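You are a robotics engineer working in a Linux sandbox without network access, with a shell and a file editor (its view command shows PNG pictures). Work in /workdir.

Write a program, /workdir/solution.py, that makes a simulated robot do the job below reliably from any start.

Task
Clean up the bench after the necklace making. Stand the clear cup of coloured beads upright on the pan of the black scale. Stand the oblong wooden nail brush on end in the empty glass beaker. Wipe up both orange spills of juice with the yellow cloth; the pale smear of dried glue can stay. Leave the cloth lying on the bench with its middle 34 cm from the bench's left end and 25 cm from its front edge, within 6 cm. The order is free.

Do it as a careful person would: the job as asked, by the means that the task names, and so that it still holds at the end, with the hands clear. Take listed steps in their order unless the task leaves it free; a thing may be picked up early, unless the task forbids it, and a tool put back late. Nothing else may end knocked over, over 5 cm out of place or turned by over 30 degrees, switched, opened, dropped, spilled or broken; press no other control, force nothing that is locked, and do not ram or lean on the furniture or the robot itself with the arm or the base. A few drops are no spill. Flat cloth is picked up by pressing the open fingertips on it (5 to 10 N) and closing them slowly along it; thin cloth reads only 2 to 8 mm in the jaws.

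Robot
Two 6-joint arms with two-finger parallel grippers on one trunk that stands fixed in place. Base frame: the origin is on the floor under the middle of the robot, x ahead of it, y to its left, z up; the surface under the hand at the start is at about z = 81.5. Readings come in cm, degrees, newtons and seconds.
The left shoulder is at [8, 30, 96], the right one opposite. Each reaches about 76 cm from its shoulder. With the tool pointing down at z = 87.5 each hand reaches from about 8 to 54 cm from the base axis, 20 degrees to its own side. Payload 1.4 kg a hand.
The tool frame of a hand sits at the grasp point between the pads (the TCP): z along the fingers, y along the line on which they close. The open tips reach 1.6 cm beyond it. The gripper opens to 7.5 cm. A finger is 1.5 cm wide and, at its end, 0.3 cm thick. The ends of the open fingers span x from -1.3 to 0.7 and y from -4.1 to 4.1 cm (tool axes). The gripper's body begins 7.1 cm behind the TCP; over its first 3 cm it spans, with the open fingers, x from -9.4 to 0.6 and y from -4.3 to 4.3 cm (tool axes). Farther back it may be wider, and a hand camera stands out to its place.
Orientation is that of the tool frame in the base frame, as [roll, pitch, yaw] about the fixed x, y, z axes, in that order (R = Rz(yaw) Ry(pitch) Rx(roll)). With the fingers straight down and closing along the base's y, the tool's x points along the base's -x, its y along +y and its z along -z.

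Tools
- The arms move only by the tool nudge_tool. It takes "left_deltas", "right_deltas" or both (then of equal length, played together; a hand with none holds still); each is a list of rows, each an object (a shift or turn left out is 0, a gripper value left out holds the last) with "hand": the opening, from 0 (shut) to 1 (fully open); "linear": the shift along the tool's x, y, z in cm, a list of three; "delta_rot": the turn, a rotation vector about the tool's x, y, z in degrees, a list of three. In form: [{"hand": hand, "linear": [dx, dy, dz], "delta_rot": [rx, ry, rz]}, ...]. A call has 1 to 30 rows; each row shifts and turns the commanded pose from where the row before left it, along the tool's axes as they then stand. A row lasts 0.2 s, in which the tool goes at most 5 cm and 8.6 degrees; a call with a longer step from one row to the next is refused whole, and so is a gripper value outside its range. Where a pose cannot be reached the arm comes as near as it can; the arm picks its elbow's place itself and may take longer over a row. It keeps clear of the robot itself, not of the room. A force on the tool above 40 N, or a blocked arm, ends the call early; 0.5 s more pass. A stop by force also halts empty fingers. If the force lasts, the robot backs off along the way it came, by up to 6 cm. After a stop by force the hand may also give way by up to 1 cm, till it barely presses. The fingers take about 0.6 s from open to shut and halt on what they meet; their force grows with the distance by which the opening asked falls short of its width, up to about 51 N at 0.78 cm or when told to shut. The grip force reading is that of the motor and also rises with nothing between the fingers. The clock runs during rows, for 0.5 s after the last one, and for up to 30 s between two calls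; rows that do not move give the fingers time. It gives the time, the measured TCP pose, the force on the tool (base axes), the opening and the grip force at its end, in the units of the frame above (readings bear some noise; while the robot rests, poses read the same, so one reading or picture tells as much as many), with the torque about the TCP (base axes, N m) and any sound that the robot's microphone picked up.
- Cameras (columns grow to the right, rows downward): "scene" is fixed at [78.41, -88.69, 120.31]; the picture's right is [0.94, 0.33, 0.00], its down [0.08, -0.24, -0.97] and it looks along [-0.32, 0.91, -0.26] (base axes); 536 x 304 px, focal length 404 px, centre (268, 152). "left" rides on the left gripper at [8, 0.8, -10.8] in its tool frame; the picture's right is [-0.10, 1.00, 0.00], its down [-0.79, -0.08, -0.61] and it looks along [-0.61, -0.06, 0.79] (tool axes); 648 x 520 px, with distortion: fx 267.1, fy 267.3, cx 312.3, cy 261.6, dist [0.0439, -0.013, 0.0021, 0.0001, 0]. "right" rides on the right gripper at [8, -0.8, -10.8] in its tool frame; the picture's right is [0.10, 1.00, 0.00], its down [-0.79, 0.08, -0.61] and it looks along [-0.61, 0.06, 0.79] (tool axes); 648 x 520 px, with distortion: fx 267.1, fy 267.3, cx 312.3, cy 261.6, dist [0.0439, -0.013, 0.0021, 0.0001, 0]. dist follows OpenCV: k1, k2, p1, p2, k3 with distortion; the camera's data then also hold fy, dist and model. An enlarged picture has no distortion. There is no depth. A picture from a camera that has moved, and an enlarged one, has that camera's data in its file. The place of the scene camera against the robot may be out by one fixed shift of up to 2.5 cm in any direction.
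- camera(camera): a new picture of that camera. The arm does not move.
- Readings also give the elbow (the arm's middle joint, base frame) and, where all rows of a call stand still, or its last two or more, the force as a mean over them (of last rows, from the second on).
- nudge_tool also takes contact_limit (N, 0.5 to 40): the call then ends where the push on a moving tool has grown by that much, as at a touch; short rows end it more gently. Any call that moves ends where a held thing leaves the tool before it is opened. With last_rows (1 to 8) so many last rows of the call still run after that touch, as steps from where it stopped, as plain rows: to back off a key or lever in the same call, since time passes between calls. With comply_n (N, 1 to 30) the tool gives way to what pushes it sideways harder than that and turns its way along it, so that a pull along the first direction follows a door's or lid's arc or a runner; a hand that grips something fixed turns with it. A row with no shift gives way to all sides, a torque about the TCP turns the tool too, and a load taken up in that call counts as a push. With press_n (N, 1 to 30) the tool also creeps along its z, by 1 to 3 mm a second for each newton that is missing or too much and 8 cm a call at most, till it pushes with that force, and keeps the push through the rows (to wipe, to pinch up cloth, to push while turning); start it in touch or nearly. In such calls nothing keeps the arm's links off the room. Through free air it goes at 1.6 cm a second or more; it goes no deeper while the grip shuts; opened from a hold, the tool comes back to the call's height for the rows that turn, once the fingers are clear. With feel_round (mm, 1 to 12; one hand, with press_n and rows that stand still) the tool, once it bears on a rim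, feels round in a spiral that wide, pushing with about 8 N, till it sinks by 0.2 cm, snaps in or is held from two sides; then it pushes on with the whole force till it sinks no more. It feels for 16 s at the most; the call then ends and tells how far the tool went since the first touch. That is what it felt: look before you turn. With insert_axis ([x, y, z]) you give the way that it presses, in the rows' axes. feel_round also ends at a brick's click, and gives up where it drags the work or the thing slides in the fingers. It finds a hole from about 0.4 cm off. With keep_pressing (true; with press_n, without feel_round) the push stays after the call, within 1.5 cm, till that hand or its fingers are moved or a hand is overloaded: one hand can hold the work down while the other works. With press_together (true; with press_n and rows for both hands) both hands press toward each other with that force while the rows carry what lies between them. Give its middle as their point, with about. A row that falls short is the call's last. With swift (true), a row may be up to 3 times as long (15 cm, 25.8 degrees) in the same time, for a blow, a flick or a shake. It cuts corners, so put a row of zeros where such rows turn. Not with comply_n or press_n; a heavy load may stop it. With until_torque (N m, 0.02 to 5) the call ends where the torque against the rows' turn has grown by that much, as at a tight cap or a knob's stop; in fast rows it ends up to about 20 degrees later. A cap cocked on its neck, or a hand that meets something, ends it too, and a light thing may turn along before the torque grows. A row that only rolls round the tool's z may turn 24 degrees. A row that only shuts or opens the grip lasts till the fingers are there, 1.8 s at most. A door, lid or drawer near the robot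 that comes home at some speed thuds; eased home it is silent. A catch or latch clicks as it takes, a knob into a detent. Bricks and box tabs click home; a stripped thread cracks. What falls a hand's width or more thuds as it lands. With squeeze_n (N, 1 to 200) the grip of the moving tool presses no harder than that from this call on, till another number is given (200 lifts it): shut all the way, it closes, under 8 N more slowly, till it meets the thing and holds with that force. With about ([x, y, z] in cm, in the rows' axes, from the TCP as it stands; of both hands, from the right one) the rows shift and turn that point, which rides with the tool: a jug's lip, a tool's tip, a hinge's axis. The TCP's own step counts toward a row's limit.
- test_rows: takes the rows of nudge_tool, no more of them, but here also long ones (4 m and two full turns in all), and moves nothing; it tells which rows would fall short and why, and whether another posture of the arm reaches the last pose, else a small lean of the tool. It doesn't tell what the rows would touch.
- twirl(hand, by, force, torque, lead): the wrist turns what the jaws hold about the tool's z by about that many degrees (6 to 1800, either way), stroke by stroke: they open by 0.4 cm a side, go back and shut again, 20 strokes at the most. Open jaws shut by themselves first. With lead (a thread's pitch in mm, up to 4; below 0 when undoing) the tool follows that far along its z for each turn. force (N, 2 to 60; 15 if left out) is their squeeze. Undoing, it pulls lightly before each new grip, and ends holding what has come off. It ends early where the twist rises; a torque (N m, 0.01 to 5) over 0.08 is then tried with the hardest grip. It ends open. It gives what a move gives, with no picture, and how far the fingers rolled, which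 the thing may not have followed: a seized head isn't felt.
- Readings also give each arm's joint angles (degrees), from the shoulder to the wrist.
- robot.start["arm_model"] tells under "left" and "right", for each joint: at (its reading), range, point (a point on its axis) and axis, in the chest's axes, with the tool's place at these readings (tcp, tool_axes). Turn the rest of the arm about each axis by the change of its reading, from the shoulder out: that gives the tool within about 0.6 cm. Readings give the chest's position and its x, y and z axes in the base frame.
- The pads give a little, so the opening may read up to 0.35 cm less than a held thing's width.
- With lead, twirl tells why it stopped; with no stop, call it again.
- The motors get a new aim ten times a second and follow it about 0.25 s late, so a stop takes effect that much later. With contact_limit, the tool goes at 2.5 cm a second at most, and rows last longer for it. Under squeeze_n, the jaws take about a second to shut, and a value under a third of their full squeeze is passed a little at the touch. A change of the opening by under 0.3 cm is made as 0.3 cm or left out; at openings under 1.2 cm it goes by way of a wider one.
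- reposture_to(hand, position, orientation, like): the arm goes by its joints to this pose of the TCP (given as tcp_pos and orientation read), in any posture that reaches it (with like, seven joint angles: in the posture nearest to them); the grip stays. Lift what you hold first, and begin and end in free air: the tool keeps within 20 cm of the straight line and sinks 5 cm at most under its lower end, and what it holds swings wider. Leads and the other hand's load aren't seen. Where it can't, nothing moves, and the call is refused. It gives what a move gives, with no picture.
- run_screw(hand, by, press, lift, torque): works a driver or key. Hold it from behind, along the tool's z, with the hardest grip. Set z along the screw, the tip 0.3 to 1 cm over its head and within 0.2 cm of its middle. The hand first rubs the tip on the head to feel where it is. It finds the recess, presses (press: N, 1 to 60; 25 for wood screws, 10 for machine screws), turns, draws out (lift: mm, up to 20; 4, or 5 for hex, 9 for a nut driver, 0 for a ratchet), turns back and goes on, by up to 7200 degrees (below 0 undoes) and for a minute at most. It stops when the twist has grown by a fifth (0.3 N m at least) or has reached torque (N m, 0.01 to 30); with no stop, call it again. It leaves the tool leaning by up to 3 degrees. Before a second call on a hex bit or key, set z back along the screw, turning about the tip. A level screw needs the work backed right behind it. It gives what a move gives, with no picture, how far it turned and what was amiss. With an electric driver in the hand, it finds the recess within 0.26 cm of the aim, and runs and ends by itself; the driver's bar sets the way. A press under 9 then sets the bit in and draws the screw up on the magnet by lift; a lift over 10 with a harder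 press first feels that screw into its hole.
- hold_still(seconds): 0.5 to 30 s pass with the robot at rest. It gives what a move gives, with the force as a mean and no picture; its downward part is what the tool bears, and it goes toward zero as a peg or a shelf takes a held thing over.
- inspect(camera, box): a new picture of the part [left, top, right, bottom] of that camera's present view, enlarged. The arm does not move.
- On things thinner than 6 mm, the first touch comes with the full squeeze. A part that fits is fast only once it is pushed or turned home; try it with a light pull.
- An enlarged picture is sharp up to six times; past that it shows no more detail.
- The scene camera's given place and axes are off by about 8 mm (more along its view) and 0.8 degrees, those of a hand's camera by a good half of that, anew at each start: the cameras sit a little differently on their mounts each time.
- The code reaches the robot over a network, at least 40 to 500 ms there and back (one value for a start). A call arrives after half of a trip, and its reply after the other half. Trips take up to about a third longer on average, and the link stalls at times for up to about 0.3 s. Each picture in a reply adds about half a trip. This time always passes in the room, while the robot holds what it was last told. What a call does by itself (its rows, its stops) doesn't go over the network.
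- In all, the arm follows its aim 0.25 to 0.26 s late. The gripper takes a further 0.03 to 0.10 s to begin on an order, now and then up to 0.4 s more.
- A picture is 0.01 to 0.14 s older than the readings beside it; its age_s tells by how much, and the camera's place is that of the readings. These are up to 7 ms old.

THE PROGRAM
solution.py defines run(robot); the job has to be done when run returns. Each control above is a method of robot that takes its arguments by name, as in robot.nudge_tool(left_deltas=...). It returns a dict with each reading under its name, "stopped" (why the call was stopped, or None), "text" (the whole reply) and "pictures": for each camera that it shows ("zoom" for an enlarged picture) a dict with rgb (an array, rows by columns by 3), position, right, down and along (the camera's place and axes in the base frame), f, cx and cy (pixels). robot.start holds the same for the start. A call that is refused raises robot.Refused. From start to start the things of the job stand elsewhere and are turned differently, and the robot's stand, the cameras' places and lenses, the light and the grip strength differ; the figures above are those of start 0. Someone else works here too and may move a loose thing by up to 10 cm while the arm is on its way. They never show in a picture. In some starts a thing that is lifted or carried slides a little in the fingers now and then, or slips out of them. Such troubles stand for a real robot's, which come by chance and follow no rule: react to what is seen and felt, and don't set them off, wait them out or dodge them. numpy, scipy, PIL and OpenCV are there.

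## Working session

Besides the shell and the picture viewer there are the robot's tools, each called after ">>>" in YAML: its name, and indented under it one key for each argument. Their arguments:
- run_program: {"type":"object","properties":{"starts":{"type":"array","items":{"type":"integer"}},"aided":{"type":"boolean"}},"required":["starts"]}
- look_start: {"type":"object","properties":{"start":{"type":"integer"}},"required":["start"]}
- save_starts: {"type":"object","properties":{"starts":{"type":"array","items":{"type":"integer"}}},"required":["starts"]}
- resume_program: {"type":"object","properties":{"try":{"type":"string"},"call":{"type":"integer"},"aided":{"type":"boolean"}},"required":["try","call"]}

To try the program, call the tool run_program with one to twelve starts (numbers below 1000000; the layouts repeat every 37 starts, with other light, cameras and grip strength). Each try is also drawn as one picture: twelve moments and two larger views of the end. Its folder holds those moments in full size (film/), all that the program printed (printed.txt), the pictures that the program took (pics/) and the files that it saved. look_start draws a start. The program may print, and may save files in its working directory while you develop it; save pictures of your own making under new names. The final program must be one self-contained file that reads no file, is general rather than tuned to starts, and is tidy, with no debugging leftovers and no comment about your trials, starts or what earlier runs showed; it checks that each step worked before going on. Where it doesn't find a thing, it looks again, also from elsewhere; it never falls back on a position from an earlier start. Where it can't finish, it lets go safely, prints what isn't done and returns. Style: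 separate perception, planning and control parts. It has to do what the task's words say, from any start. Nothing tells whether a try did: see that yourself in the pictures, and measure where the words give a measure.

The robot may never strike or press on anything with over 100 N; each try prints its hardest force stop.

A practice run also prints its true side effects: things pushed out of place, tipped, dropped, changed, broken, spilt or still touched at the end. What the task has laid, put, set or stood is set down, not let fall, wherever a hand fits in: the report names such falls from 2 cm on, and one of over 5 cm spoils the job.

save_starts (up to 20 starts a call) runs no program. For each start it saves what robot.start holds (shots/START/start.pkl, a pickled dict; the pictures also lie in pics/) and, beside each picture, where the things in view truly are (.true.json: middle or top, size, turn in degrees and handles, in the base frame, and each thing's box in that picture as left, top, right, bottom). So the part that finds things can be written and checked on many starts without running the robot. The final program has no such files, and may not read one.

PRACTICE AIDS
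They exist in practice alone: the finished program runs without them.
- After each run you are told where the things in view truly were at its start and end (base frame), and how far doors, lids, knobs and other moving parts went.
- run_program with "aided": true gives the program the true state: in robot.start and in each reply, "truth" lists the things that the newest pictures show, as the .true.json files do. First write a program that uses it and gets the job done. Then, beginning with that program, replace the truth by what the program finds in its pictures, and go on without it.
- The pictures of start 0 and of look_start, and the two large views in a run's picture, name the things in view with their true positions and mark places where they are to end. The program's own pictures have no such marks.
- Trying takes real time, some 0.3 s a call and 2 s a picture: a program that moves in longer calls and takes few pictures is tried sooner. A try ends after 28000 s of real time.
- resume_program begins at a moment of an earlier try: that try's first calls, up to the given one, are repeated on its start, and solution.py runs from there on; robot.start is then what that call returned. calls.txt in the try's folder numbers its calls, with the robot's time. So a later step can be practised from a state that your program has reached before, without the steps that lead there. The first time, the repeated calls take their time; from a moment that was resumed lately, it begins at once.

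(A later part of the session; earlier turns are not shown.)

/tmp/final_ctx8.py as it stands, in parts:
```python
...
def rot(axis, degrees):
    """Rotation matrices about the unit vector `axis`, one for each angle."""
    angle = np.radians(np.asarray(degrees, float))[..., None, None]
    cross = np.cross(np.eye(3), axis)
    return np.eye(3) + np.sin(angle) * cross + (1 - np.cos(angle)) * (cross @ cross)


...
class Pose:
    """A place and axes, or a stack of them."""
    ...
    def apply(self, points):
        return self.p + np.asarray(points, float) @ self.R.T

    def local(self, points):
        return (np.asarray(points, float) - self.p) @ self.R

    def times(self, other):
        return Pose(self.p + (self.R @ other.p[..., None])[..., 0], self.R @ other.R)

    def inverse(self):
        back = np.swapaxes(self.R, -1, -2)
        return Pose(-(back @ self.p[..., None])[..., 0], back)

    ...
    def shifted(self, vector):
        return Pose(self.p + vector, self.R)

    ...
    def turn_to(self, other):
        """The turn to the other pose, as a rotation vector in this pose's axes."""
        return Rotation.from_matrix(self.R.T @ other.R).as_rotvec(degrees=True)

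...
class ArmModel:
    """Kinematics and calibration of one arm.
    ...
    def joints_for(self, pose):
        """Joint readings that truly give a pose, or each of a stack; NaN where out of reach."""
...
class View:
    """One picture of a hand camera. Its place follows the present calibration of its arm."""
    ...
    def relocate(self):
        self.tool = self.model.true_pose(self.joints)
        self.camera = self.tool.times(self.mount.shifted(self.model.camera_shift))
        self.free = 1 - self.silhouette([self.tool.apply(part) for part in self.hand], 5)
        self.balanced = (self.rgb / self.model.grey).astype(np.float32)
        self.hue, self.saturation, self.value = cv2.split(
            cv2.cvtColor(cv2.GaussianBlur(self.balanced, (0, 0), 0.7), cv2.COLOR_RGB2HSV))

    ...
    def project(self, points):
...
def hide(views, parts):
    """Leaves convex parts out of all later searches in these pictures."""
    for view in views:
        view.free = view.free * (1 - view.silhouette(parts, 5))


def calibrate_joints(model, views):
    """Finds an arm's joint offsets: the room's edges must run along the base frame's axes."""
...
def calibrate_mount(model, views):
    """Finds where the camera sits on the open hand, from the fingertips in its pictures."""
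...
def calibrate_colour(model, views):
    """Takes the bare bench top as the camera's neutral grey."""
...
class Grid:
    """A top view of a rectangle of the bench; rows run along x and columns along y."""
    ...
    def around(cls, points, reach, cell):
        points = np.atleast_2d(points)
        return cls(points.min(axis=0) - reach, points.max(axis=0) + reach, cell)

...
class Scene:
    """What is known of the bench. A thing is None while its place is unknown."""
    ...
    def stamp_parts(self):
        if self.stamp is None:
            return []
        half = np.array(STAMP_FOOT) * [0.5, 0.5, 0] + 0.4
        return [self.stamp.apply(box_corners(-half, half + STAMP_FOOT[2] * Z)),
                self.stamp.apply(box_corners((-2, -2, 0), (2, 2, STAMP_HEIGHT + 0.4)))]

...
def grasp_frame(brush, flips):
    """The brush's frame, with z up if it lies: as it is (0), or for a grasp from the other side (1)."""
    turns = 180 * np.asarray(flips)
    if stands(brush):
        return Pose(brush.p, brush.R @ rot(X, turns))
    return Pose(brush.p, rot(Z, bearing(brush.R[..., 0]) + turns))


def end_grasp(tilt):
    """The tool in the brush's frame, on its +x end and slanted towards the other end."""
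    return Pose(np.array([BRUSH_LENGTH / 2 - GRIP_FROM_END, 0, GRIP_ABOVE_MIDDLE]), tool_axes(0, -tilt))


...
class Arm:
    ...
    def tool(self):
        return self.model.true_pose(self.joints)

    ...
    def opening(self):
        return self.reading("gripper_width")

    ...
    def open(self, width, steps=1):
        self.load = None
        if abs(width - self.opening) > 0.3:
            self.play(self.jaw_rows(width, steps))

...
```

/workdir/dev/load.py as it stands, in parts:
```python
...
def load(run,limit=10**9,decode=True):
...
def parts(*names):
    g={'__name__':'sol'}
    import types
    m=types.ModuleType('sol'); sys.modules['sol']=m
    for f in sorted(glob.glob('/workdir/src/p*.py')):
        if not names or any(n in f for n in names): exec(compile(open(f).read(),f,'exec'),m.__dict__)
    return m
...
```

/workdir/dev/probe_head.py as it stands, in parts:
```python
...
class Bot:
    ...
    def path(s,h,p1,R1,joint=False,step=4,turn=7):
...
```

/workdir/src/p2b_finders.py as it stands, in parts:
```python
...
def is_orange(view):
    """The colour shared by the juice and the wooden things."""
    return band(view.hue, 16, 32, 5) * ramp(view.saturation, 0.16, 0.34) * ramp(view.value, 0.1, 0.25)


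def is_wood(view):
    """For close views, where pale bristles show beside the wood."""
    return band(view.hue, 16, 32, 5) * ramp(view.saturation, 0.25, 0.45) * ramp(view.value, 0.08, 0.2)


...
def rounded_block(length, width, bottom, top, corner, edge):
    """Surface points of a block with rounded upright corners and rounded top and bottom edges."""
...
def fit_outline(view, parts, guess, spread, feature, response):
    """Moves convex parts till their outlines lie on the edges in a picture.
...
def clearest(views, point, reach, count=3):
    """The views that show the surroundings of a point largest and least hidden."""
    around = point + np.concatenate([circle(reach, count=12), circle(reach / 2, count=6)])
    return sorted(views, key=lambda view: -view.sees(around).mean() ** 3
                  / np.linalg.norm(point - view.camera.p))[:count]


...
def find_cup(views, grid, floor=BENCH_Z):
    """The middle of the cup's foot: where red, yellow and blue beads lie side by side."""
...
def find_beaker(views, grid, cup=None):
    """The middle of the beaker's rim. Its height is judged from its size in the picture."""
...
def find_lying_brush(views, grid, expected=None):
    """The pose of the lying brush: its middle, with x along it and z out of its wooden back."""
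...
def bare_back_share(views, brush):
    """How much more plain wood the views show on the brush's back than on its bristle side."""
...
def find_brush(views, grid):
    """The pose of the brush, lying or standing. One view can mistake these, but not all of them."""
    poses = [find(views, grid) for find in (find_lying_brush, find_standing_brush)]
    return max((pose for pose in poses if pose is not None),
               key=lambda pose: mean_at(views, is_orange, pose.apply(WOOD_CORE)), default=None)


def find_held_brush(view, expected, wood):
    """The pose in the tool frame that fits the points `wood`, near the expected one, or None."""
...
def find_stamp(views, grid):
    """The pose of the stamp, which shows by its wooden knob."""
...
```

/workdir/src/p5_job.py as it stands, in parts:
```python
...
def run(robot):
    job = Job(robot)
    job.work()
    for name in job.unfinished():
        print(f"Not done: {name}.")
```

```bash
cd /workdir && cat src/p1_geometry.py; cat dev/mkresume.py dev/t_resume.py dev/t_spills.py | cut -c1-260
```

```text
"""Clears the bench: cup onto the scale, brush into the beaker, spills wiped, cloth laid down.

Lengths are in cm and angles in degrees, in the robot's base frame unless said otherwise.
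"""
import heapq
from collections import Counter
from dataclasses import dataclass, replace
from functools import partial

import cv2
import numpy as np
from scipy.optimize import least_squares
from scipy.spatial import cKDTree
from scipy.spatial.transform import Rotation

# ======================================================================================
# The job, the sizes of its things, and the robot's geometry
# ======================================================================================

BENCH_Z = 81.5
CLOTH_FROM_LEFT, CLOTH_FROM_FRONT = 34.0, 25.0

CUP_HEIGHT, CUP_RIM_RADIUS, CUP_FOOT_RADIUS, BEAD_LEVEL = 8.5, 3.7, 2.7, 2.8
BEAKER_HEIGHT, BEAKER_RADIUS = 9.5, 3.5
BRUSH_LENGTH, BRUSH_WIDTH, BRUSH_HEIGHT, BRUSH_BLOCK = 9.5, 3.6, 3.4, 1.9
SCALE_LENGTH, SCALE_WIDTH, SCALE_HEIGHT, PAN_WIDTH, PAN_OFFSET = 22.0, 17.0, 1.8, 14.0, 1.8
STAMP_FOOT, STAMP_KNOB_RADIUS, STAMP_HEIGHT = (6.2, 3.2, 2.0), 1.7, 7.8

SIDES = ("left", "right")
FULL_OPENING = 7.5
X, Y, Z = np.eye(3)


class Trouble(Exception):
    """A step did not work; the caller may recover and try again."""


def rot(axis, degrees):
    """Rotation matrices about the unit vector `axis`, one for each angle."""
    angle = np.radians(np.asarray(degrees, float))[..., None, None]
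    cross = np.cross(np.eye(3), axis)
    return np.eye(3) + np.sin(angle) * cross + (1 - np.cos(angle)) * (cross @ cross)


def heading(degrees):
    """The level unit vector with this compass angle."""
    return rot(Z, degrees) @ X


def bearing(vector):
    return np.degrees(np.arctan2(vector[..., 1], vector[..., 0]))


def unit(vectors):
    return vectors / np.linalg.norm(vectors, axis=-1, keepdims=True)


def at_height(point, z):
    return np.array([point[0], point[1], z])


def level_distance(a, b):
    return np.linalg.norm(np.asarray(a)[..., :2] - np.asarray(b)[..., :2], axis=-1)


def tool_axes(yaw, tilt):
    """Fingers down, then swung by `tilt` towards the heading `yaw`, away from the camera."""
    return rot(Z, yaw) @ rot(Y, 180 - np.asarray(tilt, float))


@dataclass
class Pose:
    """A place and axes, or a stack of them."""

    p: np.ndarray
    R: np.ndarray

    def apply(self, points):
        return self.p + np.asarray(points, float) @ self.R.T

    def local(self, points):
        return (np.asarray(points, float) - self.p) @ self.R

    def times(self, other):
        return Pose(self.p + (self.R @ other.p[..., None])[..., 0], self.R @ other.R)

    def inverse(self):
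        back = np.swapaxes(self.R, -1, -2)
        return Pose(-(back @ self.p[..., None])[..., 0], back)

    def __getitem__(self, index):
        stack = np.broadcast_shapes(self.p.shape[:-1], self.R.shape[:-2])
        return Pose(np.broadcast_to(self.p, (*stack, 3))[index],
                    np.broadcast_to(self.R, (*stack, 3, 3))[index])

    def shifted(self, vector):
        return Pose(self.p + vector, self.R)

    def backed(self, distance):
        return self.shifted(-distance * self.R[..., 2])

    def turn_to(self, other):
        """The turn to the other pose, as a rotation vector in this pose's axes."""
        return Rotation.from_matrix(self.R.T @ other.R).as_rotvec(degrees=True)

    def line_to(self, other, step, turn):
        """Evenly spaced poses after this one, up to the other."""
        twist = self.turn_to(other)
        count = int(np.ceil(max(np.linalg.norm(other.p - self.p) / step,
                                np.linalg.norm(twist) / turn, 1)))
        return [Pose(self.p + t * (other.p - self.p),
                     self.R @ Rotation.from_rotvec(t * twist, degrees=True).as_matrix())
                for t in np.arange(1, count + 1) / count]


class ArmModel:
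    """Kinematics and calibration of one arm.

    Joints are base swing, shoulder, elbow, wrist pitch, wrist yaw and roll, as the motors read
    them. The true joints differ by offsets, which leave the TCP in place at the starting posture.
    """

    SHOULDER, UPPER_ARM, FOREARM, ELBOW_BEND, WRIST = 2.0, 26.4, 25.22, 13.76, 7.39
    WRIST_TO_TCP = np.array([4.4, 0.0, 16.65])
    LEAST_ELBOW = 26.0

    def __init__(self, side, start):
        model = start["arm_model"][side]
        self.side, self.sign = side, 1.0 if side == "left" else -1.0
        self.base = at_height(model["point"][0], model["point"][1][2]) + start["chest position"]
        self.low, self.high = np.delete(np.array(model["range"]), 2, axis=0).T
        self.low[2] = self.LEAST_ELBOW
        self.first_joints = np.delete(start[side + "_joint angles"], 2)
        self.offset, self.drift = np.zeros(6), np.zeros(3)
        self.camera_shift = np.zeros(3)   # true camera place minus the given one, in tool axes
        self.grey = np.full(3, 170.0)     # how this hand's camera shows the bare bench

    def set_offset(self, offset):
        self.offset = offset
        at_wrist = offset * [0, 0, 0, 1, 0.7, 1]
        self.drift = (self.read_pose(self.first_joints).p
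                      - self.read_pose(self.first_joints + at_wrist).p)

    def chain(self, q):
        """Elbow, wrist pitch joint, wrist centre, TCP and tool axes of the ideal arm."""
        q = np.asarray(q, float)
        plane = rot(Z, -self.sign * q[..., 0])
        pitch = q[..., 1] + q[..., 2] + q[..., 3]

        def link(length, angle):
            return length * (plane @ rot(Y, angle))[..., 2]

        elbow = self.base + link(self.SHOULDER, 90) + link(self.UPPER_ARM, q[..., 1])
        joint = elbow + link(self.FOREARM, q[..., 1] + q[..., 2] - self.ELBOW_BEND)
        wrist = joint + link(self.WRIST, pitch)
        axes = (plane @ rot(Y, pitch) @ rot(X, -self.sign * (q[..., 4] - 90))
                @ rot(Z, -self.sign * q[..., 5]))
        return elbow, joint, wrist, wrist + axes @ self.WRIST_TO_TCP, axes

    def read_pose(self, q):
        """The tool's pose as the robot reads it and takes it in commands."""
        return Pose(*self.chain(q)[3:])

    def true_pose(self, q):
        return self.read_pose(q + self.offset).shifted(self.drift)

    def joints_for(self, pose):
        """Joint readings that truly give a pose, or each of a stack; NaN where out of reach."""
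        wrist = pose.p - self.drift - pose.R @ self.WRIST_TO_TCP - self.base
        swing = bearing(wrist)
        axes = rot(Z, -swing) @ pose.R
        pitch = np.degrees(np.arctan2(axes[..., 0, 2], axes[..., 2, 2])) % 360
        side = np.degrees(np.arcsin(np.clip(-axes[..., 1, 2], -1, 1)))
        roll = bearing((rot(X, -side) @ rot(Y, -pitch) @ axes)[..., 0])
        out = (np.hypot(wrist[..., 0], wrist[..., 1]) - self.SHOULDER
               - self.WRIST * np.sin(np.radians(pitch)))
        up = wrist[..., 2] - self.WRIST * np.cos(np.radians(pitch))
        cosine = ((out ** 2 + up ** 2 - self.UPPER_ARM ** 2 - self.FOREARM ** 2)
                  / (2 * self.UPPER_ARM * self.FOREARM))
        bend = np.arccos(np.where(np.abs(cosine) < 1, cosine, np.nan))
        shoulder = np.degrees(np.arctan2(out, up) - np.arctan2(
            self.FOREARM * np.sin(bend), self.UPPER_ARM + self.FOREARM * np.cos(bend)))
        elbow = np.degrees(bend) + self.ELBOW_BEND
        return np.stack([-self.sign * swing, shoulder, elbow, pitch - shoulder - elbow,
                         90 - self.sign * side, -self.sign * roll], axis=-1) - self.offset

    def slack(self, q):
        """Degrees left to the nearest joint limit; negative where there is no such posture."""
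        return np.nan_to_num(np.minimum(q - self.low, self.high - q).min(axis=-1), nan=-99)


def finger_corners(opening):
    """Corner points of each finger in the tool frame, shape (2, n, 3)."""
    outline = [(0.6, 1.6, 0.3), (-0.8, 1.6, 0.3), (0.6, -1.0, 0.9), (-3.9, -2.0, 1.2),
               (0.6, -4.8, 2.4), (-6.5, -3.7, 1.8), (-9.6, -4.8, 2.4), (0.6, -7.3, 2.4),
               (-9.6, -6.5, 2.4)]
    return np.array([[(x, side * (opening / 2 + out), z) for x, z, thick in outline
                      for out in (0, thick)] for side in (-1, 1)])


def box_corners(low, high):
    return np.array([(x, y, z) for x in (low[0], high[0]) for y in (low[1], high[1])
                     for z in (low[2], high[2])], float)


GRIPPER_BODY = box_corners((-9.4, -4.3, -9.9), (0.7, 4.3, -5.6))

"""mkresume.py RUN : writes dev/t_resume.py, which gives a resumed run the first start's arm data"""
import sys; sys.path.insert(0,'/workdir/dev')
from load import *
st=load(sys.argv[1],1,False)[0][2]
d={k:st[k] for k in ('arm_model','chest position','left_joint angles','right_joint angles')}
open('/workdir/dev/t_resume.py','w').write(f'''
_FIRST = {json.loads(json.dumps(d,default=lambda a:np.asarray(a).tolist()))!r}
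_init = ArmModel.__init__
ArmModel.__init__ = lambda self, side, start: _init(self, side, _FIRST)
''')

_FIRST = {'arm_model': {'left': {'at': [0.28, 26.66, 0.0, 93.19, 59.92, 90.29, -0.29], 'range': [[-148.0, 173.0], [-88.0, 118.0], [0.0, 0.0], [2.0, 175.0], [-88.0, 88.0], [2.0, 178.0], [-118.0, 118.0]], 'point': [[6.0, 30.0, -4.09], [8.0, 29.99, 0.0], [8.0, 29
_init = ArmModel.__init__
ArmModel.__init__ = lambda self, side, start: _init(self, side, _FIRST)


def find_spills(views, grid):
    left = find_bench(views, Grid((8, -70), (85, 85), 0.4))
    p = grid.points(BENCH_Z).reshape(-1, 3)
    return p[np.minimum(level_distance(p, left + [14.1, -25, 0]), level_distance(p, left + [14.1, -38, 0])) < 2.5]
```

>>> save_starts:
  starts: [20172,20460]

```text
shots/20172: start.pkl, pics/000_scene.true.json, pics/000_right.true.json, pics/000_left.true.json
shots/20460: start.pkl, pics/000_scene.true.json, pics/000_right.true.json, pics/000_left.true.json
```

```bash
cd /workdir && cat >> dev/load.py <<'E'
def plain(S,run,keep=(),opening={}):
    """calibrated views of a run without recorder (needs shots/START/start.pkl); openings by call"""
    st=pickle.load(open(f'/workdir/shots/{run.split("start")[1]}/start.pkl','rb')); M={s:S.ArmModel(s,st) for s in S.SIDES}; V={s:[] for s in S.SIDES}
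    mount={s:S.View(st['pictures'][s],M[s],M[s].first_joints,7.5).mount for s in S.SIDES}
    calls=[int(l.split()[0]) for l in open(f'/workdir/runs/{run}/calls.txt') if 'camera' in l]
    files=[f for f in sorted(glob.glob(f'/workdir/runs/{run}/pics/*.png')) if '/000_' not in f]
    for k,(c,f) in enumerate(zip(calls,files)):
        if k>=16 and c not in keep: continue
        s='left' if 'left' in f else 'right'; p=json.load(open(f[:-3]+'json')); p['rgb']=cv2.imread(f)[...,::-1].copy()
        R=S.Rotation.from_matrix(np.transpose([p[k] for k in ('right','down','along')])).as_matrix()
        v=S.View(p,M[s],M[s].joints_for(S.Pose(np.array(p['position']),R).times(mount[s].inverse())),opening.get(c,7.49)); v.call=c; v.side=s; V[s].append(v)
    for s in S.SIDES:
        sv=V[s][:8]; S.calibrate_joints(M[s],sv); S.calibrate_mount(M[s],sv); S.calibrate_colour(M[s],sv)
        for v in V[s]: v.relocate()
    return M,V
E
grep camera runs/032_start20172/calls.txt | awk '{printf "%s ",$1}'; echo;  grep camera runs/032_start20460/calls.txt | awk '{printf "%s ",$1}'; cat runs/032_start20460/printed.txt
```

```text
5 7 9 11 13 15 17 19 21 23 25 27 29 31 33 35 39 42 51 55 60 63 71 75 77 81 84 92 94 96 98 100 102 104 106 109 111 113 115 117 119 121 123 127 131 133 135 137 139 141 143 145 147 149 151 153 155 157 159 161 166 171 173 175 177 179 181 183 185 188 190 192 194 196 198 200 202 205 207 209 211 213 215 217 219 222 224 226 228 230 232 234 236 241 245 247 249 251 253 255 257 259 261 263 265 267 269 271 273 275 279 284 286 288 290 292 294 296 298 301 303 305 307 309 311 313 315 320 325 327 329 331 333 335 337 339 342 344 346 348 350 352 354 356 361 365 367 369 371 373 375 377 379 381 383 385 387 389 391 393 395 398 401 406 429 433 435 437 439 441 443 445 447 450 452 454 456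 458 460 462 464 
5 7 9 11 13 15 17 19 21 23 25 27 29 31 33 35 39 42 49 53 58 60 67 75 77 79 81 83 85 87 89 92 94 96 98 100 102 104 106 111 116 121 124 127 146 148 150 152 154 156 158 160 163 165 167 169 171 173 175 177 182 184 189 191 194 211 213 215 217 219 221 223 225 227 229 231 233 235 237 239 241 246 248 253 255 258 266 269 271 273 281 286 306 310 315 334 336 340 354 356 360 362 364 366 368 370 372 374 377 379 381 383 385 387 389 391 Looking again: the left arm stopped: stopped in row 12 (left hand): the held thing left the tool; the commanded pose is now the measured one.
Looking again: something holds the left hand back.
Looking again: the left arm stopped: stopped in row 7 (left hand): the arm was blocked; the commanded pose is now the measured one.
```

```bash
cd /workdir && cat > dev/dbg15.py <<'E'
import sys,warnings; sys.path.insert(0,'/workdir/dev'); warnings.simplefilter('ignore')
from load import *
S=parts(); run='032_start20172'; sv=[92,94,96,98,100,102,104,106,109,111,113,115,117,119,121,123]; cs=[127,166,241,279,320,361]
M,V=plain(S,run,keep=sv+cs,opening={c:6.2 for c in cs})
for s in M: print(s,M[s].offset,M[s].camera_shift,M[s].grey)
al=[v for s in V for v in V[s]]
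b=S.find_brush([v for v in al if v.call in sv],S.Grid((19,-30),(50,30),.3)); print('survey',b.p,b.R[:,0],b.R[:,2])
fo=S.fit_outline; log=[]
def spy(view,parts,guess,*a):
    r=fo(view,parts,guess,*a); log.append((guess,r,parts(r[0])[0])); return r
S.fit_outline=spy; ims=[]
for v in [v for v in al if v.call in cs]:
    log.clear(); r=S.find_lying_brush([v],S.Grid.around(b.p,16,.2),b); print(v.call,None if r is None else (r.p,r.R[:,0],r.R[:,2]))
    if v.call==127:
      for g,q,_ in log: print('   ',g,q[0],round(q[1],2),round(q[2],2))
    mid=v.project(b.p); tiles=[(np.clip(v.balanced,0,1.2)*200).astype(np.uint8)[...,::-1].copy()]+[cv2.cvtColor((f*255).clip(0,255).astype(np.uint8),cv2.COLOR_GRAY2BGR) for f in (S.is_orange(v),S.is_wood(v))]
    best=max(log[len(log)//3:2*len(log)//3],key=lambda l:l[1][1])
    cv2.polylines(tiles[0],[cv2.convexHull(v.project(best[2]).astype(np.int32))],True,(255,0,0),1)
    ims.append(np.vstack([cv2.getRectSubPix(t,(200,220),tuple(mid.astype(float)))[::-1,::-1] for t in tiles]))
cv2.imwrite('/workdir/view/a.png',cv2.resize(np.hstack(ims),None,fx=1.3,fy=1.3))
E
python3 dev/dbg15.py
```

```text
left [-0.33  0.    0.   -1.47  1.74  0.03] [-0.26 -0.11  0.64] [199. 183. 170.]
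right [-1.04  0.    0.   -0.7  -0.73  0.46] [ 0.43  0.64 -0.82] [188. 185. 178.]
survey [24.18 -5.53 83.2 ] [0.9  0.44 0.  ] [ 0. -0. -1.]
127 None
    [23.98 -5.93 20.    0.  ] [24.28 -6.41 25.22  0.16] 0.51 1.0
    [ 32.78   2.67 110.     0.  ] [ 31.91   2.97 130.5   -0.19] 0.56 0.49
    [ 33.98  -0.73 110.     0.  ] [ 35.23  -0.75 133.21  -0.07] 0.34 0.8
    [24.18 -5.53 26.17  0.  ] [23.83 -5.43 25.32  0.12] 0.5 1.0
    [25.07 -5.09 26.17  0.  ] [23.86 -5.42 25.29  0.12] 0.49 1.0
    [23.28 -5.97 26.17  0.  ] [23.83 -5.43 25.44  0.11] 0.5 1.0
    [23.98 -5.93 20.    0.  ] [24.1  -6.04 25.57  0.72] 0.6 1.0
    [ 32.78   2.67 110.     0.  ] [ 32.8    3.33 105.24  -0.  ] 0.68 0.51
    [ 33.98  -0.73 110.     0.  ] [ 33.87  -1.09 103.27   0.06] 0.37 0.78
    [24.18 -5.53 26.17  0.  ] [24.11 -6.04 25.59  0.71] 0.6 1.0
    [25.07 -5.09 26.17  0.  ] [24.11 -6.04 25.57  0.72] 0.59 1.0
    [23.28 -5.97 26.17  0.  ] [24.11 -6.04 25.58  0.72] 0.6 1.0
    [23.98 -5.93 20.    0.  ] [24.04 -6.54 25.23  0.05] 0.46 1.0
    [ 32.78   2.67 110.     0.  ] [ 33.36   3.51 100.99  -0.17] 0.62 0.53
    [ 33.98  -0.73 110.     0.  ] [34.   -0.69 96.44 -0.15] 0.34 0.85
    [24.18 -5.53 26.17  0.  ] [23.68 -5.75 25.13 -0.09] 0.46 1.0
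    [25.07 -5.09 26.17  0.  ] [24.54 -5.37 25.8  -0.27] 0.49 1.0
    [23.28 -5.97 26.17  0.  ] [23.67 -5.75 25.07 -0.09] 0.46 1.0
166 None
241 None
279 None
320 None
361 None
```

View /workdir/view/a.png

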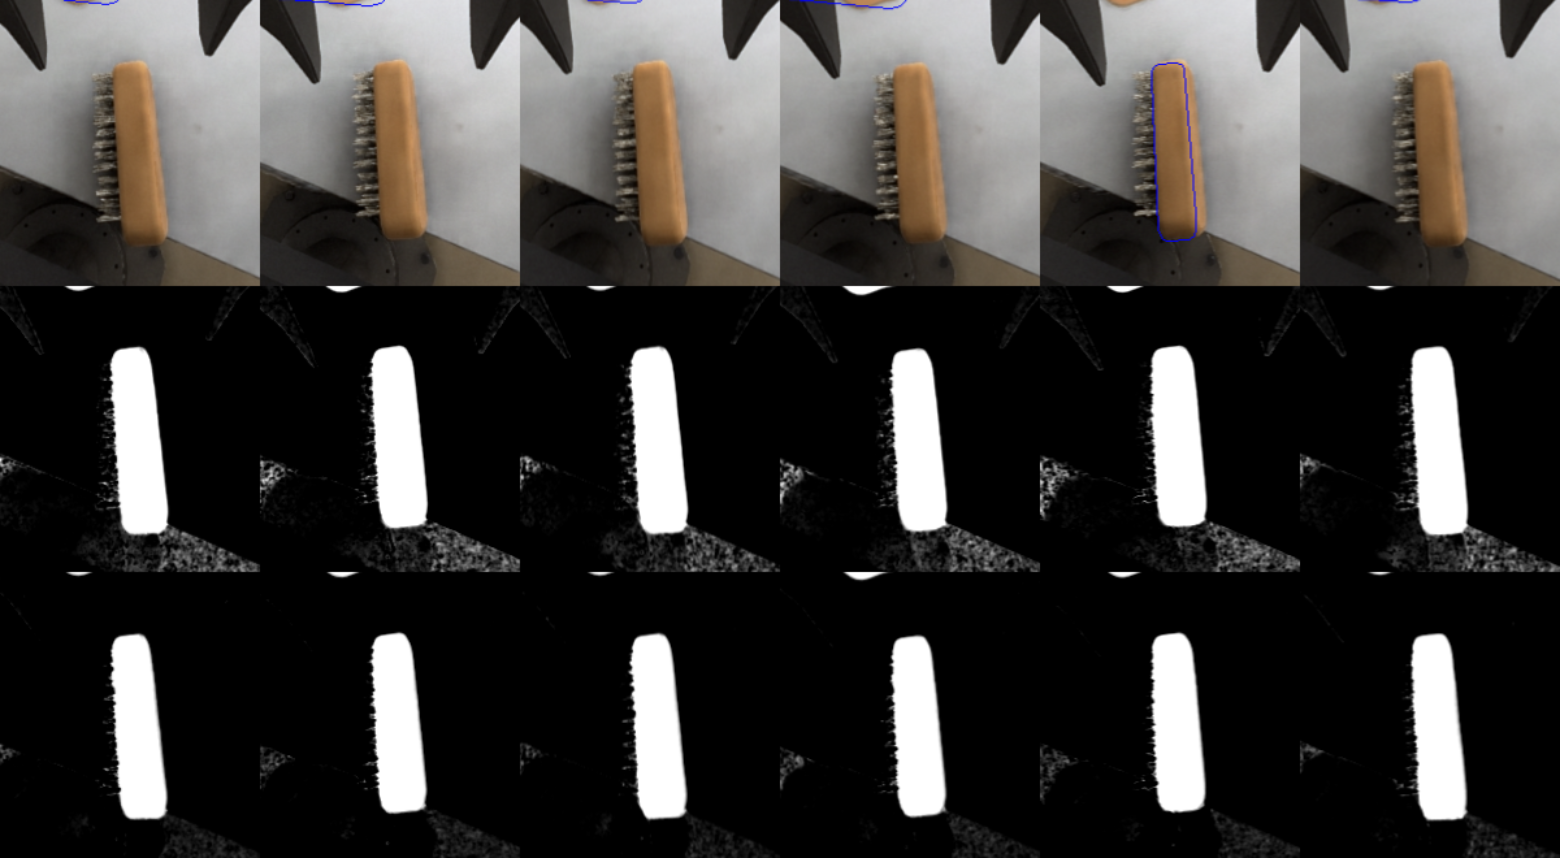

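```bash
cd /workdir && cat > dev/dbg16.py <<'E'
import sys,warnings; sys.path.insert(0,'/workdir/dev'); warnings.simplefilter('ignore')
from load import *
S=parts(); run='032_start20172'; sv=[92,94,96,98,100,102,104,106,109,111,113,115,117,119,121,123]; cs=[127,166,241,279,320,361]
M,V=plain(S,run,keep=sv+cs,opening={c:6.2 for c in cs})
al=[v for s in V for v in V[s] if v.call>90]; at=np.array([24,-6,83.2]); ims=[]
def body(v,t): 
    w=S.rounded_block(9.5,3.6,-t/2,t/2,1.3,.4); return S.Pose(np.array([v[0],v[1],83.3+v[3]]),S.rot(S.Z,v[2])@S.rot(S.X,v[4])).apply(w)
for v in S.clearest(al,at,6,12):
    out=[]
    for t in (1.9,2.1,2.3):
      for r0 in (70,110):
        q=S.fit_outline(v,lambda x:[body(x,t)],np.array([24.1,-6,25.5,0,r0]),np.array([1,1,15,.15,25.]),S.is_orange,S.falling_edge); out.append((t,round(q[0][4]),round(q[0][3],2),round(q[1],2)))
    print(v.call,v.camera.p,out)
    k=np.linalg.norm(v.camera.p-at)/12
    ims.append(cv2.resize(cv2.getRectSubPix(v.rgb[...,::-1].copy(),(int(330/k),int(330/k)),tuple(v.project(at).astype(float)))[::-1,::-1],(330,330),interpolation=cv2.INTER_CUBIC)); cv2.putText(ims[-1],str(v.call),(4,14),0,.5,(0,0,255),1)
cv2.imwrite('/workdir/view/a.png',np.vstack([np.hstack(ims[i:i+4]) for i in (0,4,8)]))
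E
python3 dev/dbg16.py
```

```text
361 [ 22.32  -5.75 104.42] [(1.9, 72, np.float64(0.51), np.float32(1.0)), (1.9, 103, np.float64(0.5), np.float32(1.0)), (2.1, 77, np.float64(0.45), np.float32(1.0)), (2.1, 98, np.float64(0.45), np.float32(1.0)), (2.3, 81, np.float64(0.33), np.float32(1.0)), (2.3, 94, np.float64(0.27), np.float32(0.99))]
241 [ 22.26  -5.83 104.48] [(1.9, 71, np.float64(0.5), np.float32(1.0)), (1.9, 104, np.float64(0.48), np.float32(1.0)), (2.1, 76, np.float64(0.46), np.float32(1.0)), (2.1, 99, np.float64(0.43), np.float32(1.0)), (2.3, 80, np.float64(0.34), np.float32(1.0)), (2.3, 95, np.float64(0.31), np.float32(1.0))]
320 [ 21.99  -6.84 104.5 ] [(1.9, 71, np.float64(0.5), np.float32(1.0)), (1.9, 108, np.float64(0.49), np.float32(1.0)), (2.1, 76, np.float64(0.45), np.float32(1.0)), (2.1, 103, np.float64(0.43), np.float32(1.0)), (2.3, 80, np.float64(0.34), np.float32(1.0)), (2.3, 99, np.float64(0.32), np.float32(1.0))]
166 [ 21.95  -6.4  104.55] [(1.9, 71, np.float64(0.5), np.float32(0.99)), (1.9, 106, np.float64(0.51), np.float32(0.98)), (2.1, 76, np.float64(0.47), np.float32(1.0)), (2.1, 101, np.float64(0.43), np.float32(1.0)), (2.3, 81, np.float64(0.31), np.float32(0.99)), (2.3, 96, np.float64(0.33), np.float32(1.0))]
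127 [ 22.16  -5.44 104.58] [(1.9, 71, np.float64(0.47), np.float32(0.99)), (1.9, 101, np.float64(0.49), np.float32(1.0)), (2.1, 77, np.float64(0.44), np.float32(1.0)), (2.1, 96, np.float64(0.42), np.float32(1.0)), (2.3, 81, np.float64(0.34), np.float32(1.0)), (2.3, 92, np.float64(0.31), np.float32(1.0))]
279 [ 21.82  -6.36 104.74] [(1.9, 71, np.float64(0.48), np.float32(1.0)), (1.9, 105, np.float64(0.49), np.float32(1.0)), (2.1, 76, np.float64(0.42), np.float32(1.0)), (2.1, 101, np.float64(0.38), np.float32(1.0)), (2.3, 81, np.float64(0.32), np.float32(1.0)), (2.3, 96, np.float64(0.27), np.float32(1.0))]
115 [ 16.95 -16.17 113.89] [(1.9, 70, np.float64(0.15), np.float32(1.0)), (1.9, 133, np.float64(0.09), np.float32(0.95)), (2.1, 75, np.float64(0.07), np.float32(1.0)), (2.1, 128, np.float64(0.06), np.float32(0.98)), (2.3, 80, np.float64(0.01), np.float32(1.0)), (2.3, 123, np.float64(0.04), np.float32(0.99))]
98 [ 17.65  15.97 112.02] [(1.9, 61, np.float64(0.17), np.float32(0.96)), (1.9, 82, np.float64(0.19), np.float32(0.75)), (2.1, 56, np.float64(0.19), np.float32(0.95)), (2.1, 76, np.float64(0.18), np.float32(0.76)), (2.3, 65, np.float64(0.18), np.float32(0.97)), (2.3, 137, np.float64(0.16), np.float32(0.38))]
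113 [ 20.26 -28.35 113.65] [(1.9, 67, np.float64(0.23), np.float32(1.0)), (1.9, 68, np.float64(0.23), np.float32(1.0)), (2.1, 74, np.float64(0.12), np.float32(1.0)), (2.1, 75, np.float64(0.12), np.float32(1.0)), (2.3, 82, np.float64(0.06), np.float32(1.0)), (2.3, 82, np.float64(0.07), np.float32(1.0))]
100 [ 29.84  14.57 110.8 ] [(1.9, 69, np.float64(-0.0), np.float32(0.93)), (1.9, 97, np.float64(-0.02), np.float32(0.57)), (2.1, 65, np.float64(0.0), np.float32(0.91)), (2.1, 93, np.float64(-0.01), np.float32(0.58)), (2.3, 68, np.float64(-0.01), np.float32(0.72)), (2.3, 108, np.float64(-0.03), np.float32(0.62))]
96 [ 20.81  28.32 111.95] [(1.9, 76, np.float64(0.01), np.float32(0.62)), (1.9, 84, np.float64(0.01), np.float32(0.63)), (2.1, 72, np.float64(0.0), np.float32(0.7)), (2.1, 92, np.float64(-0.01), np.float32(0.64)), (2.3, 66, np.float64(0.0), np.float32(0.7)), (2.3, 135, np.float64(0.0), np.float32(0.59))]
117 [ 28.73 -15.57 111.97] [(1.9, 71, np.float64(-0.0), np.float32(1.0)), (1.9, 72, np.float64(0.0), np.float32(1.0)), (2.1, 77, np.float64(-0.0), np.float32(1.0)), (2.1, 78, np.float64(0.0), np.float32(1.0)), (2.3, 83, np.float64(-0.01), np.float32(1.0)), (2.3, 84, np.float64(-0.0), np.float32(1.0))]
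```

View /workdir/view/a.png

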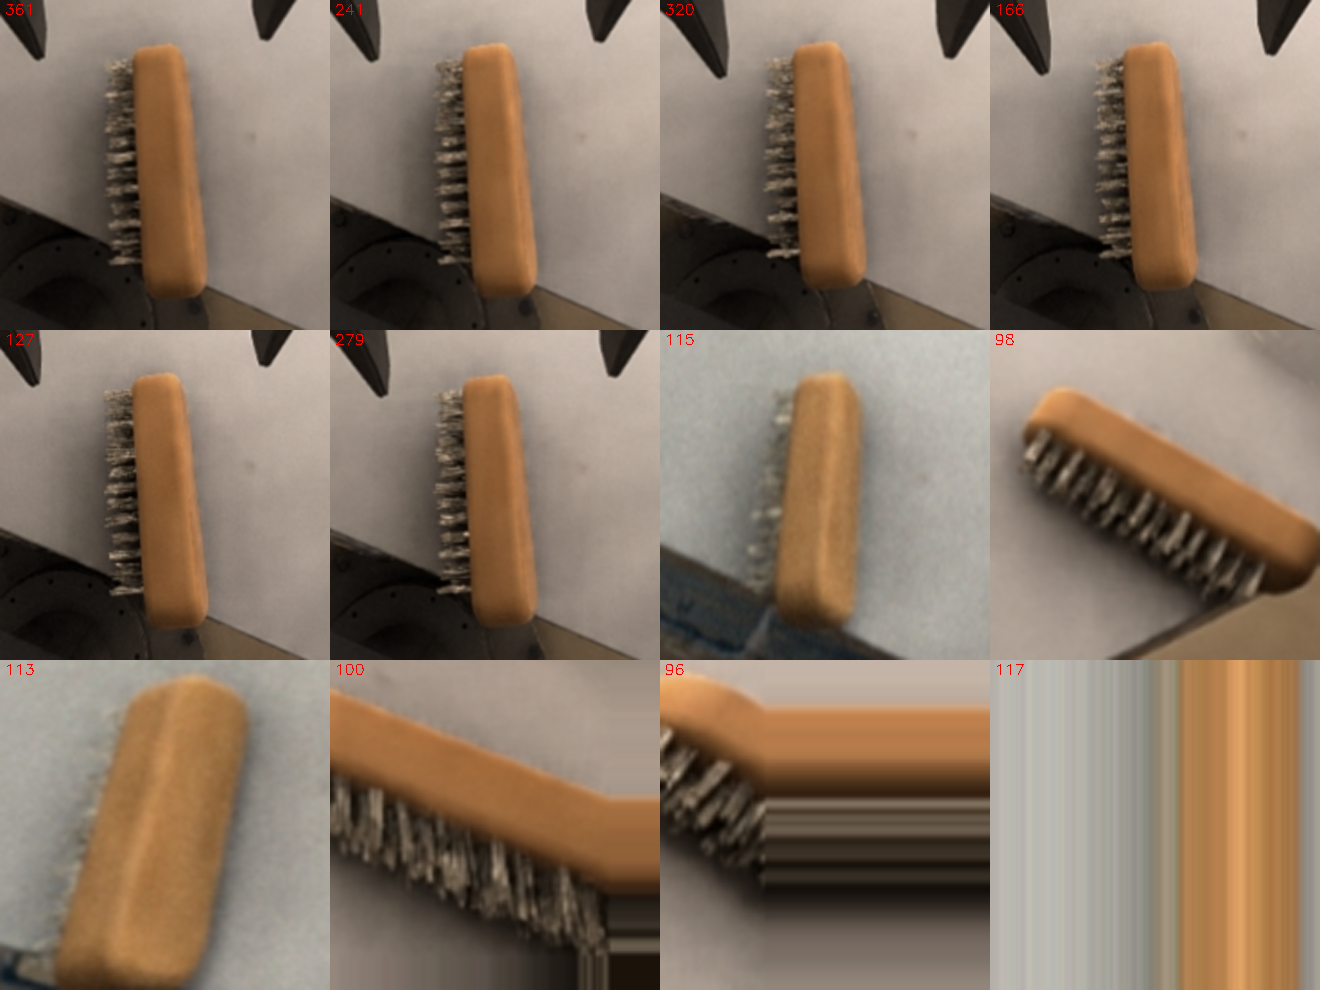

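```bash
cd /workdir && cat > dev/dbg17.py <<'E'
import sys,warnings; sys.path.insert(0,'/workdir/dev'); warnings.simplefilter('ignore')
from load import *
S=parts(); run='032_start20460'; sv=[75,77,79,81,83,85,87,89,92,94,96,98,100,102,104,106]; cs=[111,116]; hs=[121,124,127,189,191,194,253,255,258]
M,V=plain(S,run,keep=sv+cs+hs,opening={**{c:6.2 for c in cs},**{c:3.35 for c in hs}})
for s in M: print(s,M[s].offset,M[s].camera_shift,M[s].grey)
al={v.call:v for s in V for v in V[s]}; svv=[al[c] for c in sv]
g=S.Grid((19,-62),(70,40),.3); cup=S.find_cup(svv,g,83.3); bk=S.find_beaker(svv,g,cup); print('beaker',bk)
st=S.find_stamp(svv,S.Grid((40,0),(70,40),.3)); S.hide(svv,S.Scene(stamp=st).stamp_parts())
b=S.find_brush(svv,g); print('survey',b.p,b.R[:,0],b.R[:,2],S.bare_back_share(svv,b))
ims=[]
def draw(v,sets,at):
    im=v.rgb[...,::-1].copy()
    for pts,col in sets: cv2.polylines(im,[cv2.convexHull(v.project(pts).astype(np.int32))],True,col,1)
    im=cv2.getRectSubPix(im,(300,300),tuple(v.project(at).astype(float)))[::-1,::-1].copy(); cv2.putText(im,str(v.call),(4,14),0,.5,(0,0,255),1); ims.append(im)
for c in cs:
    b=S.find_lying_brush([al[c]],S.Grid.around(b.p,16,.2),b); print(c,b.p,b.R[:,0],b.R[:,2],S.bare_back_share([al[c]],b)); draw(al[c],[(b.apply(S.BRUSH_WOOD),(255,0,0))],b.p)
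v=al[121]; best=None
for e in (0,1):
    home=S.grasp_frame(b,e); held=v.tool.shifted(-4*S.Z).inverse().times(home)
    if held.p[0]>0 and held.R[0,0]<0: break
print('held',held.p,held.R[:,0]); wood=home.local(b.apply(S.BRUSH_WOOD))
held=S.end_grasp(25).inverse()
for c in hs:
    v=al[c]; h=S.find_held_brush(v,held,wood); print(c,'tool',v.tool.p,None if h is None else (h.p,held.turn_to(h),'low end',v.tool.times(h).apply(-4.75*S.X),'mid',v.tool.times(h).p))
    draw(v,[(bk+S.BEAKER_RIM,(0,255,0))]+([(v.tool.times(h).apply(wood),(255,0,0))] if h else []),v.tool.times(held).apply(-2*S.X))
    if c in (124,191,255):
        S.hide([v],[v.tool.times(h).apply(S.BRUSH_BODY)]); bk=S.find_beaker([v],S.Grid.around(bk,16,.2),cup); print('   beaker',bk)
while len(ims)%4: ims.append(ims[0]*0)
cv2.imwrite('/workdir/view/a.png',cv2.resize(np.vstack([np.hstack(ims[i:i+4]) for i in range(0,len(ims),4)]),None,fx=1.25,fy=1.25))
E
python3 dev/dbg17.py
```

```text
left [ 0.19  0.    0.   -0.47 -0.54  0.86] [-0.01  0.1  -0.16] [171. 173. 176.]
right [-0.02  0.    0.    0.07  0.36 -3.94] [ 0.   -0.39  0.2 ] [170. 170. 170.]
beaker [ 33.5  -24.36  90.51]
survey [42.37  8.67 83.2 ] [0.75 0.66 0.  ] [0. 0. 1.] -0.537209508930482
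111 [42.49  8.21 83.2 ] [0.76 0.65 0.  ] [0. 0. 1.] 0.06713230616375687
116 [42.41  8.16 83.2 ] [0.76 0.65 0.  ] [0. 0. 1.] -0.09560563681380563
held [3.26 0.39 0.55] [-0.9  -0.   -0.43]
121 tool [39.72  6.41 86.32] (array([ 2.2 , -0.01,  3.03]), array([ 0.09, -3.91,  0.1 ]), 'low end', array([45.78, 11.68, 84.21]), 'mid', array([42.18,  8.59, 84.52]))
124 tool [ 38.78 -18.53 103.08] (array([ 2.08, -0.02,  3.24]), array([ 0.05, -5.19,  0.01]), 'low end', array([ 38.79, -18.36,  94.72]), 'mid', array([ 39.23, -19.35,  99.34]))
   beaker [ 32.72 -24.8   91.58]
127 tool [ 31.81 -23.16 102.35] (array([ 2.08, -0.04,  3.3 ]), array([-0.02, -6.24,  0.14]), 'low end', array([ 32.68, -25.05,  94.18]), 'mid', array([ 32.61, -24.87,  98.93]))
189 tool [39.48  6.77 86.36] (array([2.24, 0.06, 2.71]), array([-0.15, -3.82, -0.97]), 'low end', array([46.28, 10.84, 84.58]), 'mid', array([42.2 ,  8.42, 84.87]))
191 tool [ 36.88 -14.9  102.96] (array([2.23, 0.07, 2.82]), array([-0.15, -1.54, -1.4 ]), 'low end', array([ 36.77, -14.05,  94.85]), 'mid', array([ 37.22, -15.33,  99.41]))
   beaker [ 30.82 -20.99  91.6 ]
194 tool [ 29.55 -19.74 102.25] (array([2.23, 0.05, 2.88]), array([ 0.04, -1.77, -1.25]), 'low end', array([ 30.47, -21.16,  94.24]), 'mid', array([ 30.34, -21.15,  98.99]))
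253 tool [39.45  6.7  86.31] (array([2.08, 0.01, 3.01]), array([-0.16, -4.08, -0.32]), 'low end', array([46.21, 10.77, 84.12]), 'mid', array([42.13,  8.36, 84.46]))
255 tool [ 36.53 -15.42 102.88] (array([ 1.91, -0.03,  3.28]), array([-0.12, -5.73, -0.06]), 'low end', array([ 36.65, -15.4 ,  94.61]), 'mid', array([ 37.03, -16.37,  99.24]))
   beaker [ 30.71 -21.52  91.67]
258 tool [ 29.75 -19.54 102.57] (array([ 1.91, -0.04,  3.35]), array([-0.1 , -7.02,  0.14]), 'low end', array([ 30.71, -21.64,  94.55]), 'mid', array([ 30.6 , -21.38,  99.29]))
```

View /workdir/view/a.png

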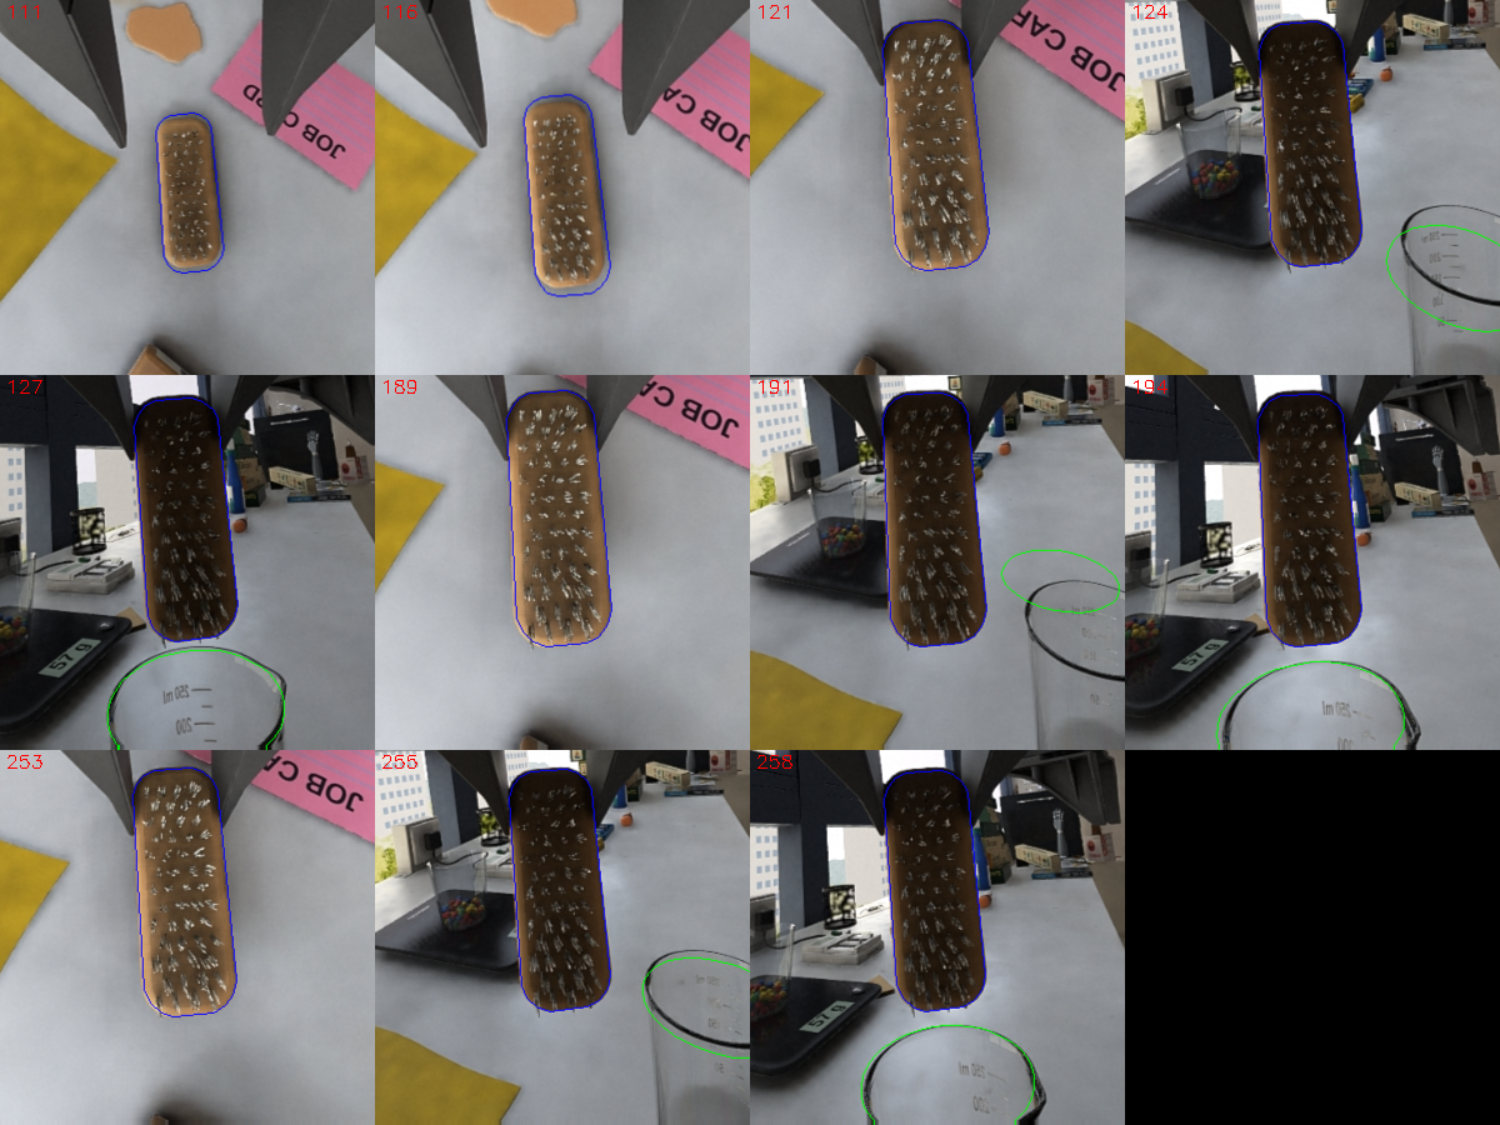

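```bash
cd /workdir; cp -r src /tmp/src_ctx9a; grep -H -E "Looking again: .*(left the|does not sit|holds the|blocked|does not come|does not show|brush)" runs/0{22,23,24,25,26,27,28,29,31}_*/out.txt | cut -c6-170; cat dev/t_nocloth.py; cat dev/sum.py
```

```text
022_start76/out.txt:[60 111s] Looking again: the brush is out of sight.
022_start76/out.txt:[110 196s] Looking again: the brush is out of sight.
022_start76/out.txt:[154 272s] Looking again: the brush is out of sight.
022_start76/out.txt:[192 336s] Looking again: the brush is out of sight.
022_start79/out.txt:[67 107s] Looking again: the left arm stopped: stopped in row 1 (left hand): the held thing left the tool; the commanded pose is now the measured
022_start79/out.txt:[112 173s] Looking again: the brush is out of sight.
023_start95/out.txt:[68 128s] Looking again: the left arm stopped: stopped in row 22 (left hand): the held thing left the tool; the commanded pose is now the measure
029_start5124/out.txt:[122 214s] Looking again: no way to take the brush.
029_start5124/out.txt:[172 316s] Looking again: the right arm stopped: stopped in row 30 (right hand): the held thing left the tool; the commanded pose is now the me
029_start5124/out.txt:[214 386s] Looking again: the brush is out of sight.
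029_start5124/out.txt:[258 457s] Looking again: the brush is out of sight.
029_start5124/out.txt:[293 506s] Looking again: no way to take the brush.
029_start5124/out.txt:[331 569s] Looking again: the brush is out of sight.
029_start5124/out.txt:[375 639s] Looking again: the brush is out of sight.
031_start7401/out.txt:[61 105s] Looking again: the brush is out of sight.


_unf = Job.unfinished
Job.unfinished = lambda self: {k: v for k, v in _unf(self).items() if "cloth" not in k and "juice" not in k}
"""sum.py NNN : compact log of each run of a batch"""
import sys,glob,re,os
for d in sorted(glob.glob(f'/workdir/runs/{sys.argv[1]}_start*'),key=os.path.getmtime):
    L=open(d+'/out.txt').read().replace('array','').replace('np.float64','').splitlines(); out=[]
    for l in L:
        m=re.match(r'\[(\d+) (\d+)s\] (.*)',l)
        if not m: continue
        c,t,x=m.groups(); x=re.sub(r'[\[\]()]','',x); x=re.sub(r'\s+',' ',x)
        if re.search(r'Looking again|Planning anew|Not done|Error|not seen|Traceback',x): out.append(f'\n   !{c} {x[:110]}\n    ')
        elif x.startswith('cup grip'): out.append('cg'+x[8:]+';')
        elif x.startswith('rim share'): out.append('rim '+x.split()[2][:4]+';')
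        elif x.startswith('wood in'): out.append('wood '+x.split()[3][:4]+';')
        elif x.startswith('brush down'): out.append('bz '+x.split()[-1]+';')
        elif x.startswith('down'): out.append('dn F'+x.split()[-1]+';')
        elif x.startswith('pinched'): out.append('pinch '+x.split()[1]+';')
        elif x.startswith('dragged'): out.append('drag '+x.split()[1]+';')
        elif x.startswith('juice'): out.append('J '+x.split()[1]+' A'+x.split()[-1]+';')
        elif x.startswith('turned'): out.append('TURN;')
        elif x.startswith('brush grip'): out.append('bg'+x[10:]+';')
        elif x.startswith('push'): out.append('PUSH;')
        elif x.startswith('real'): out.append(f'END {t}s '+x)
    print(os.path.basename(d),' '.join(out).replace('\n     \n','\n'))
```

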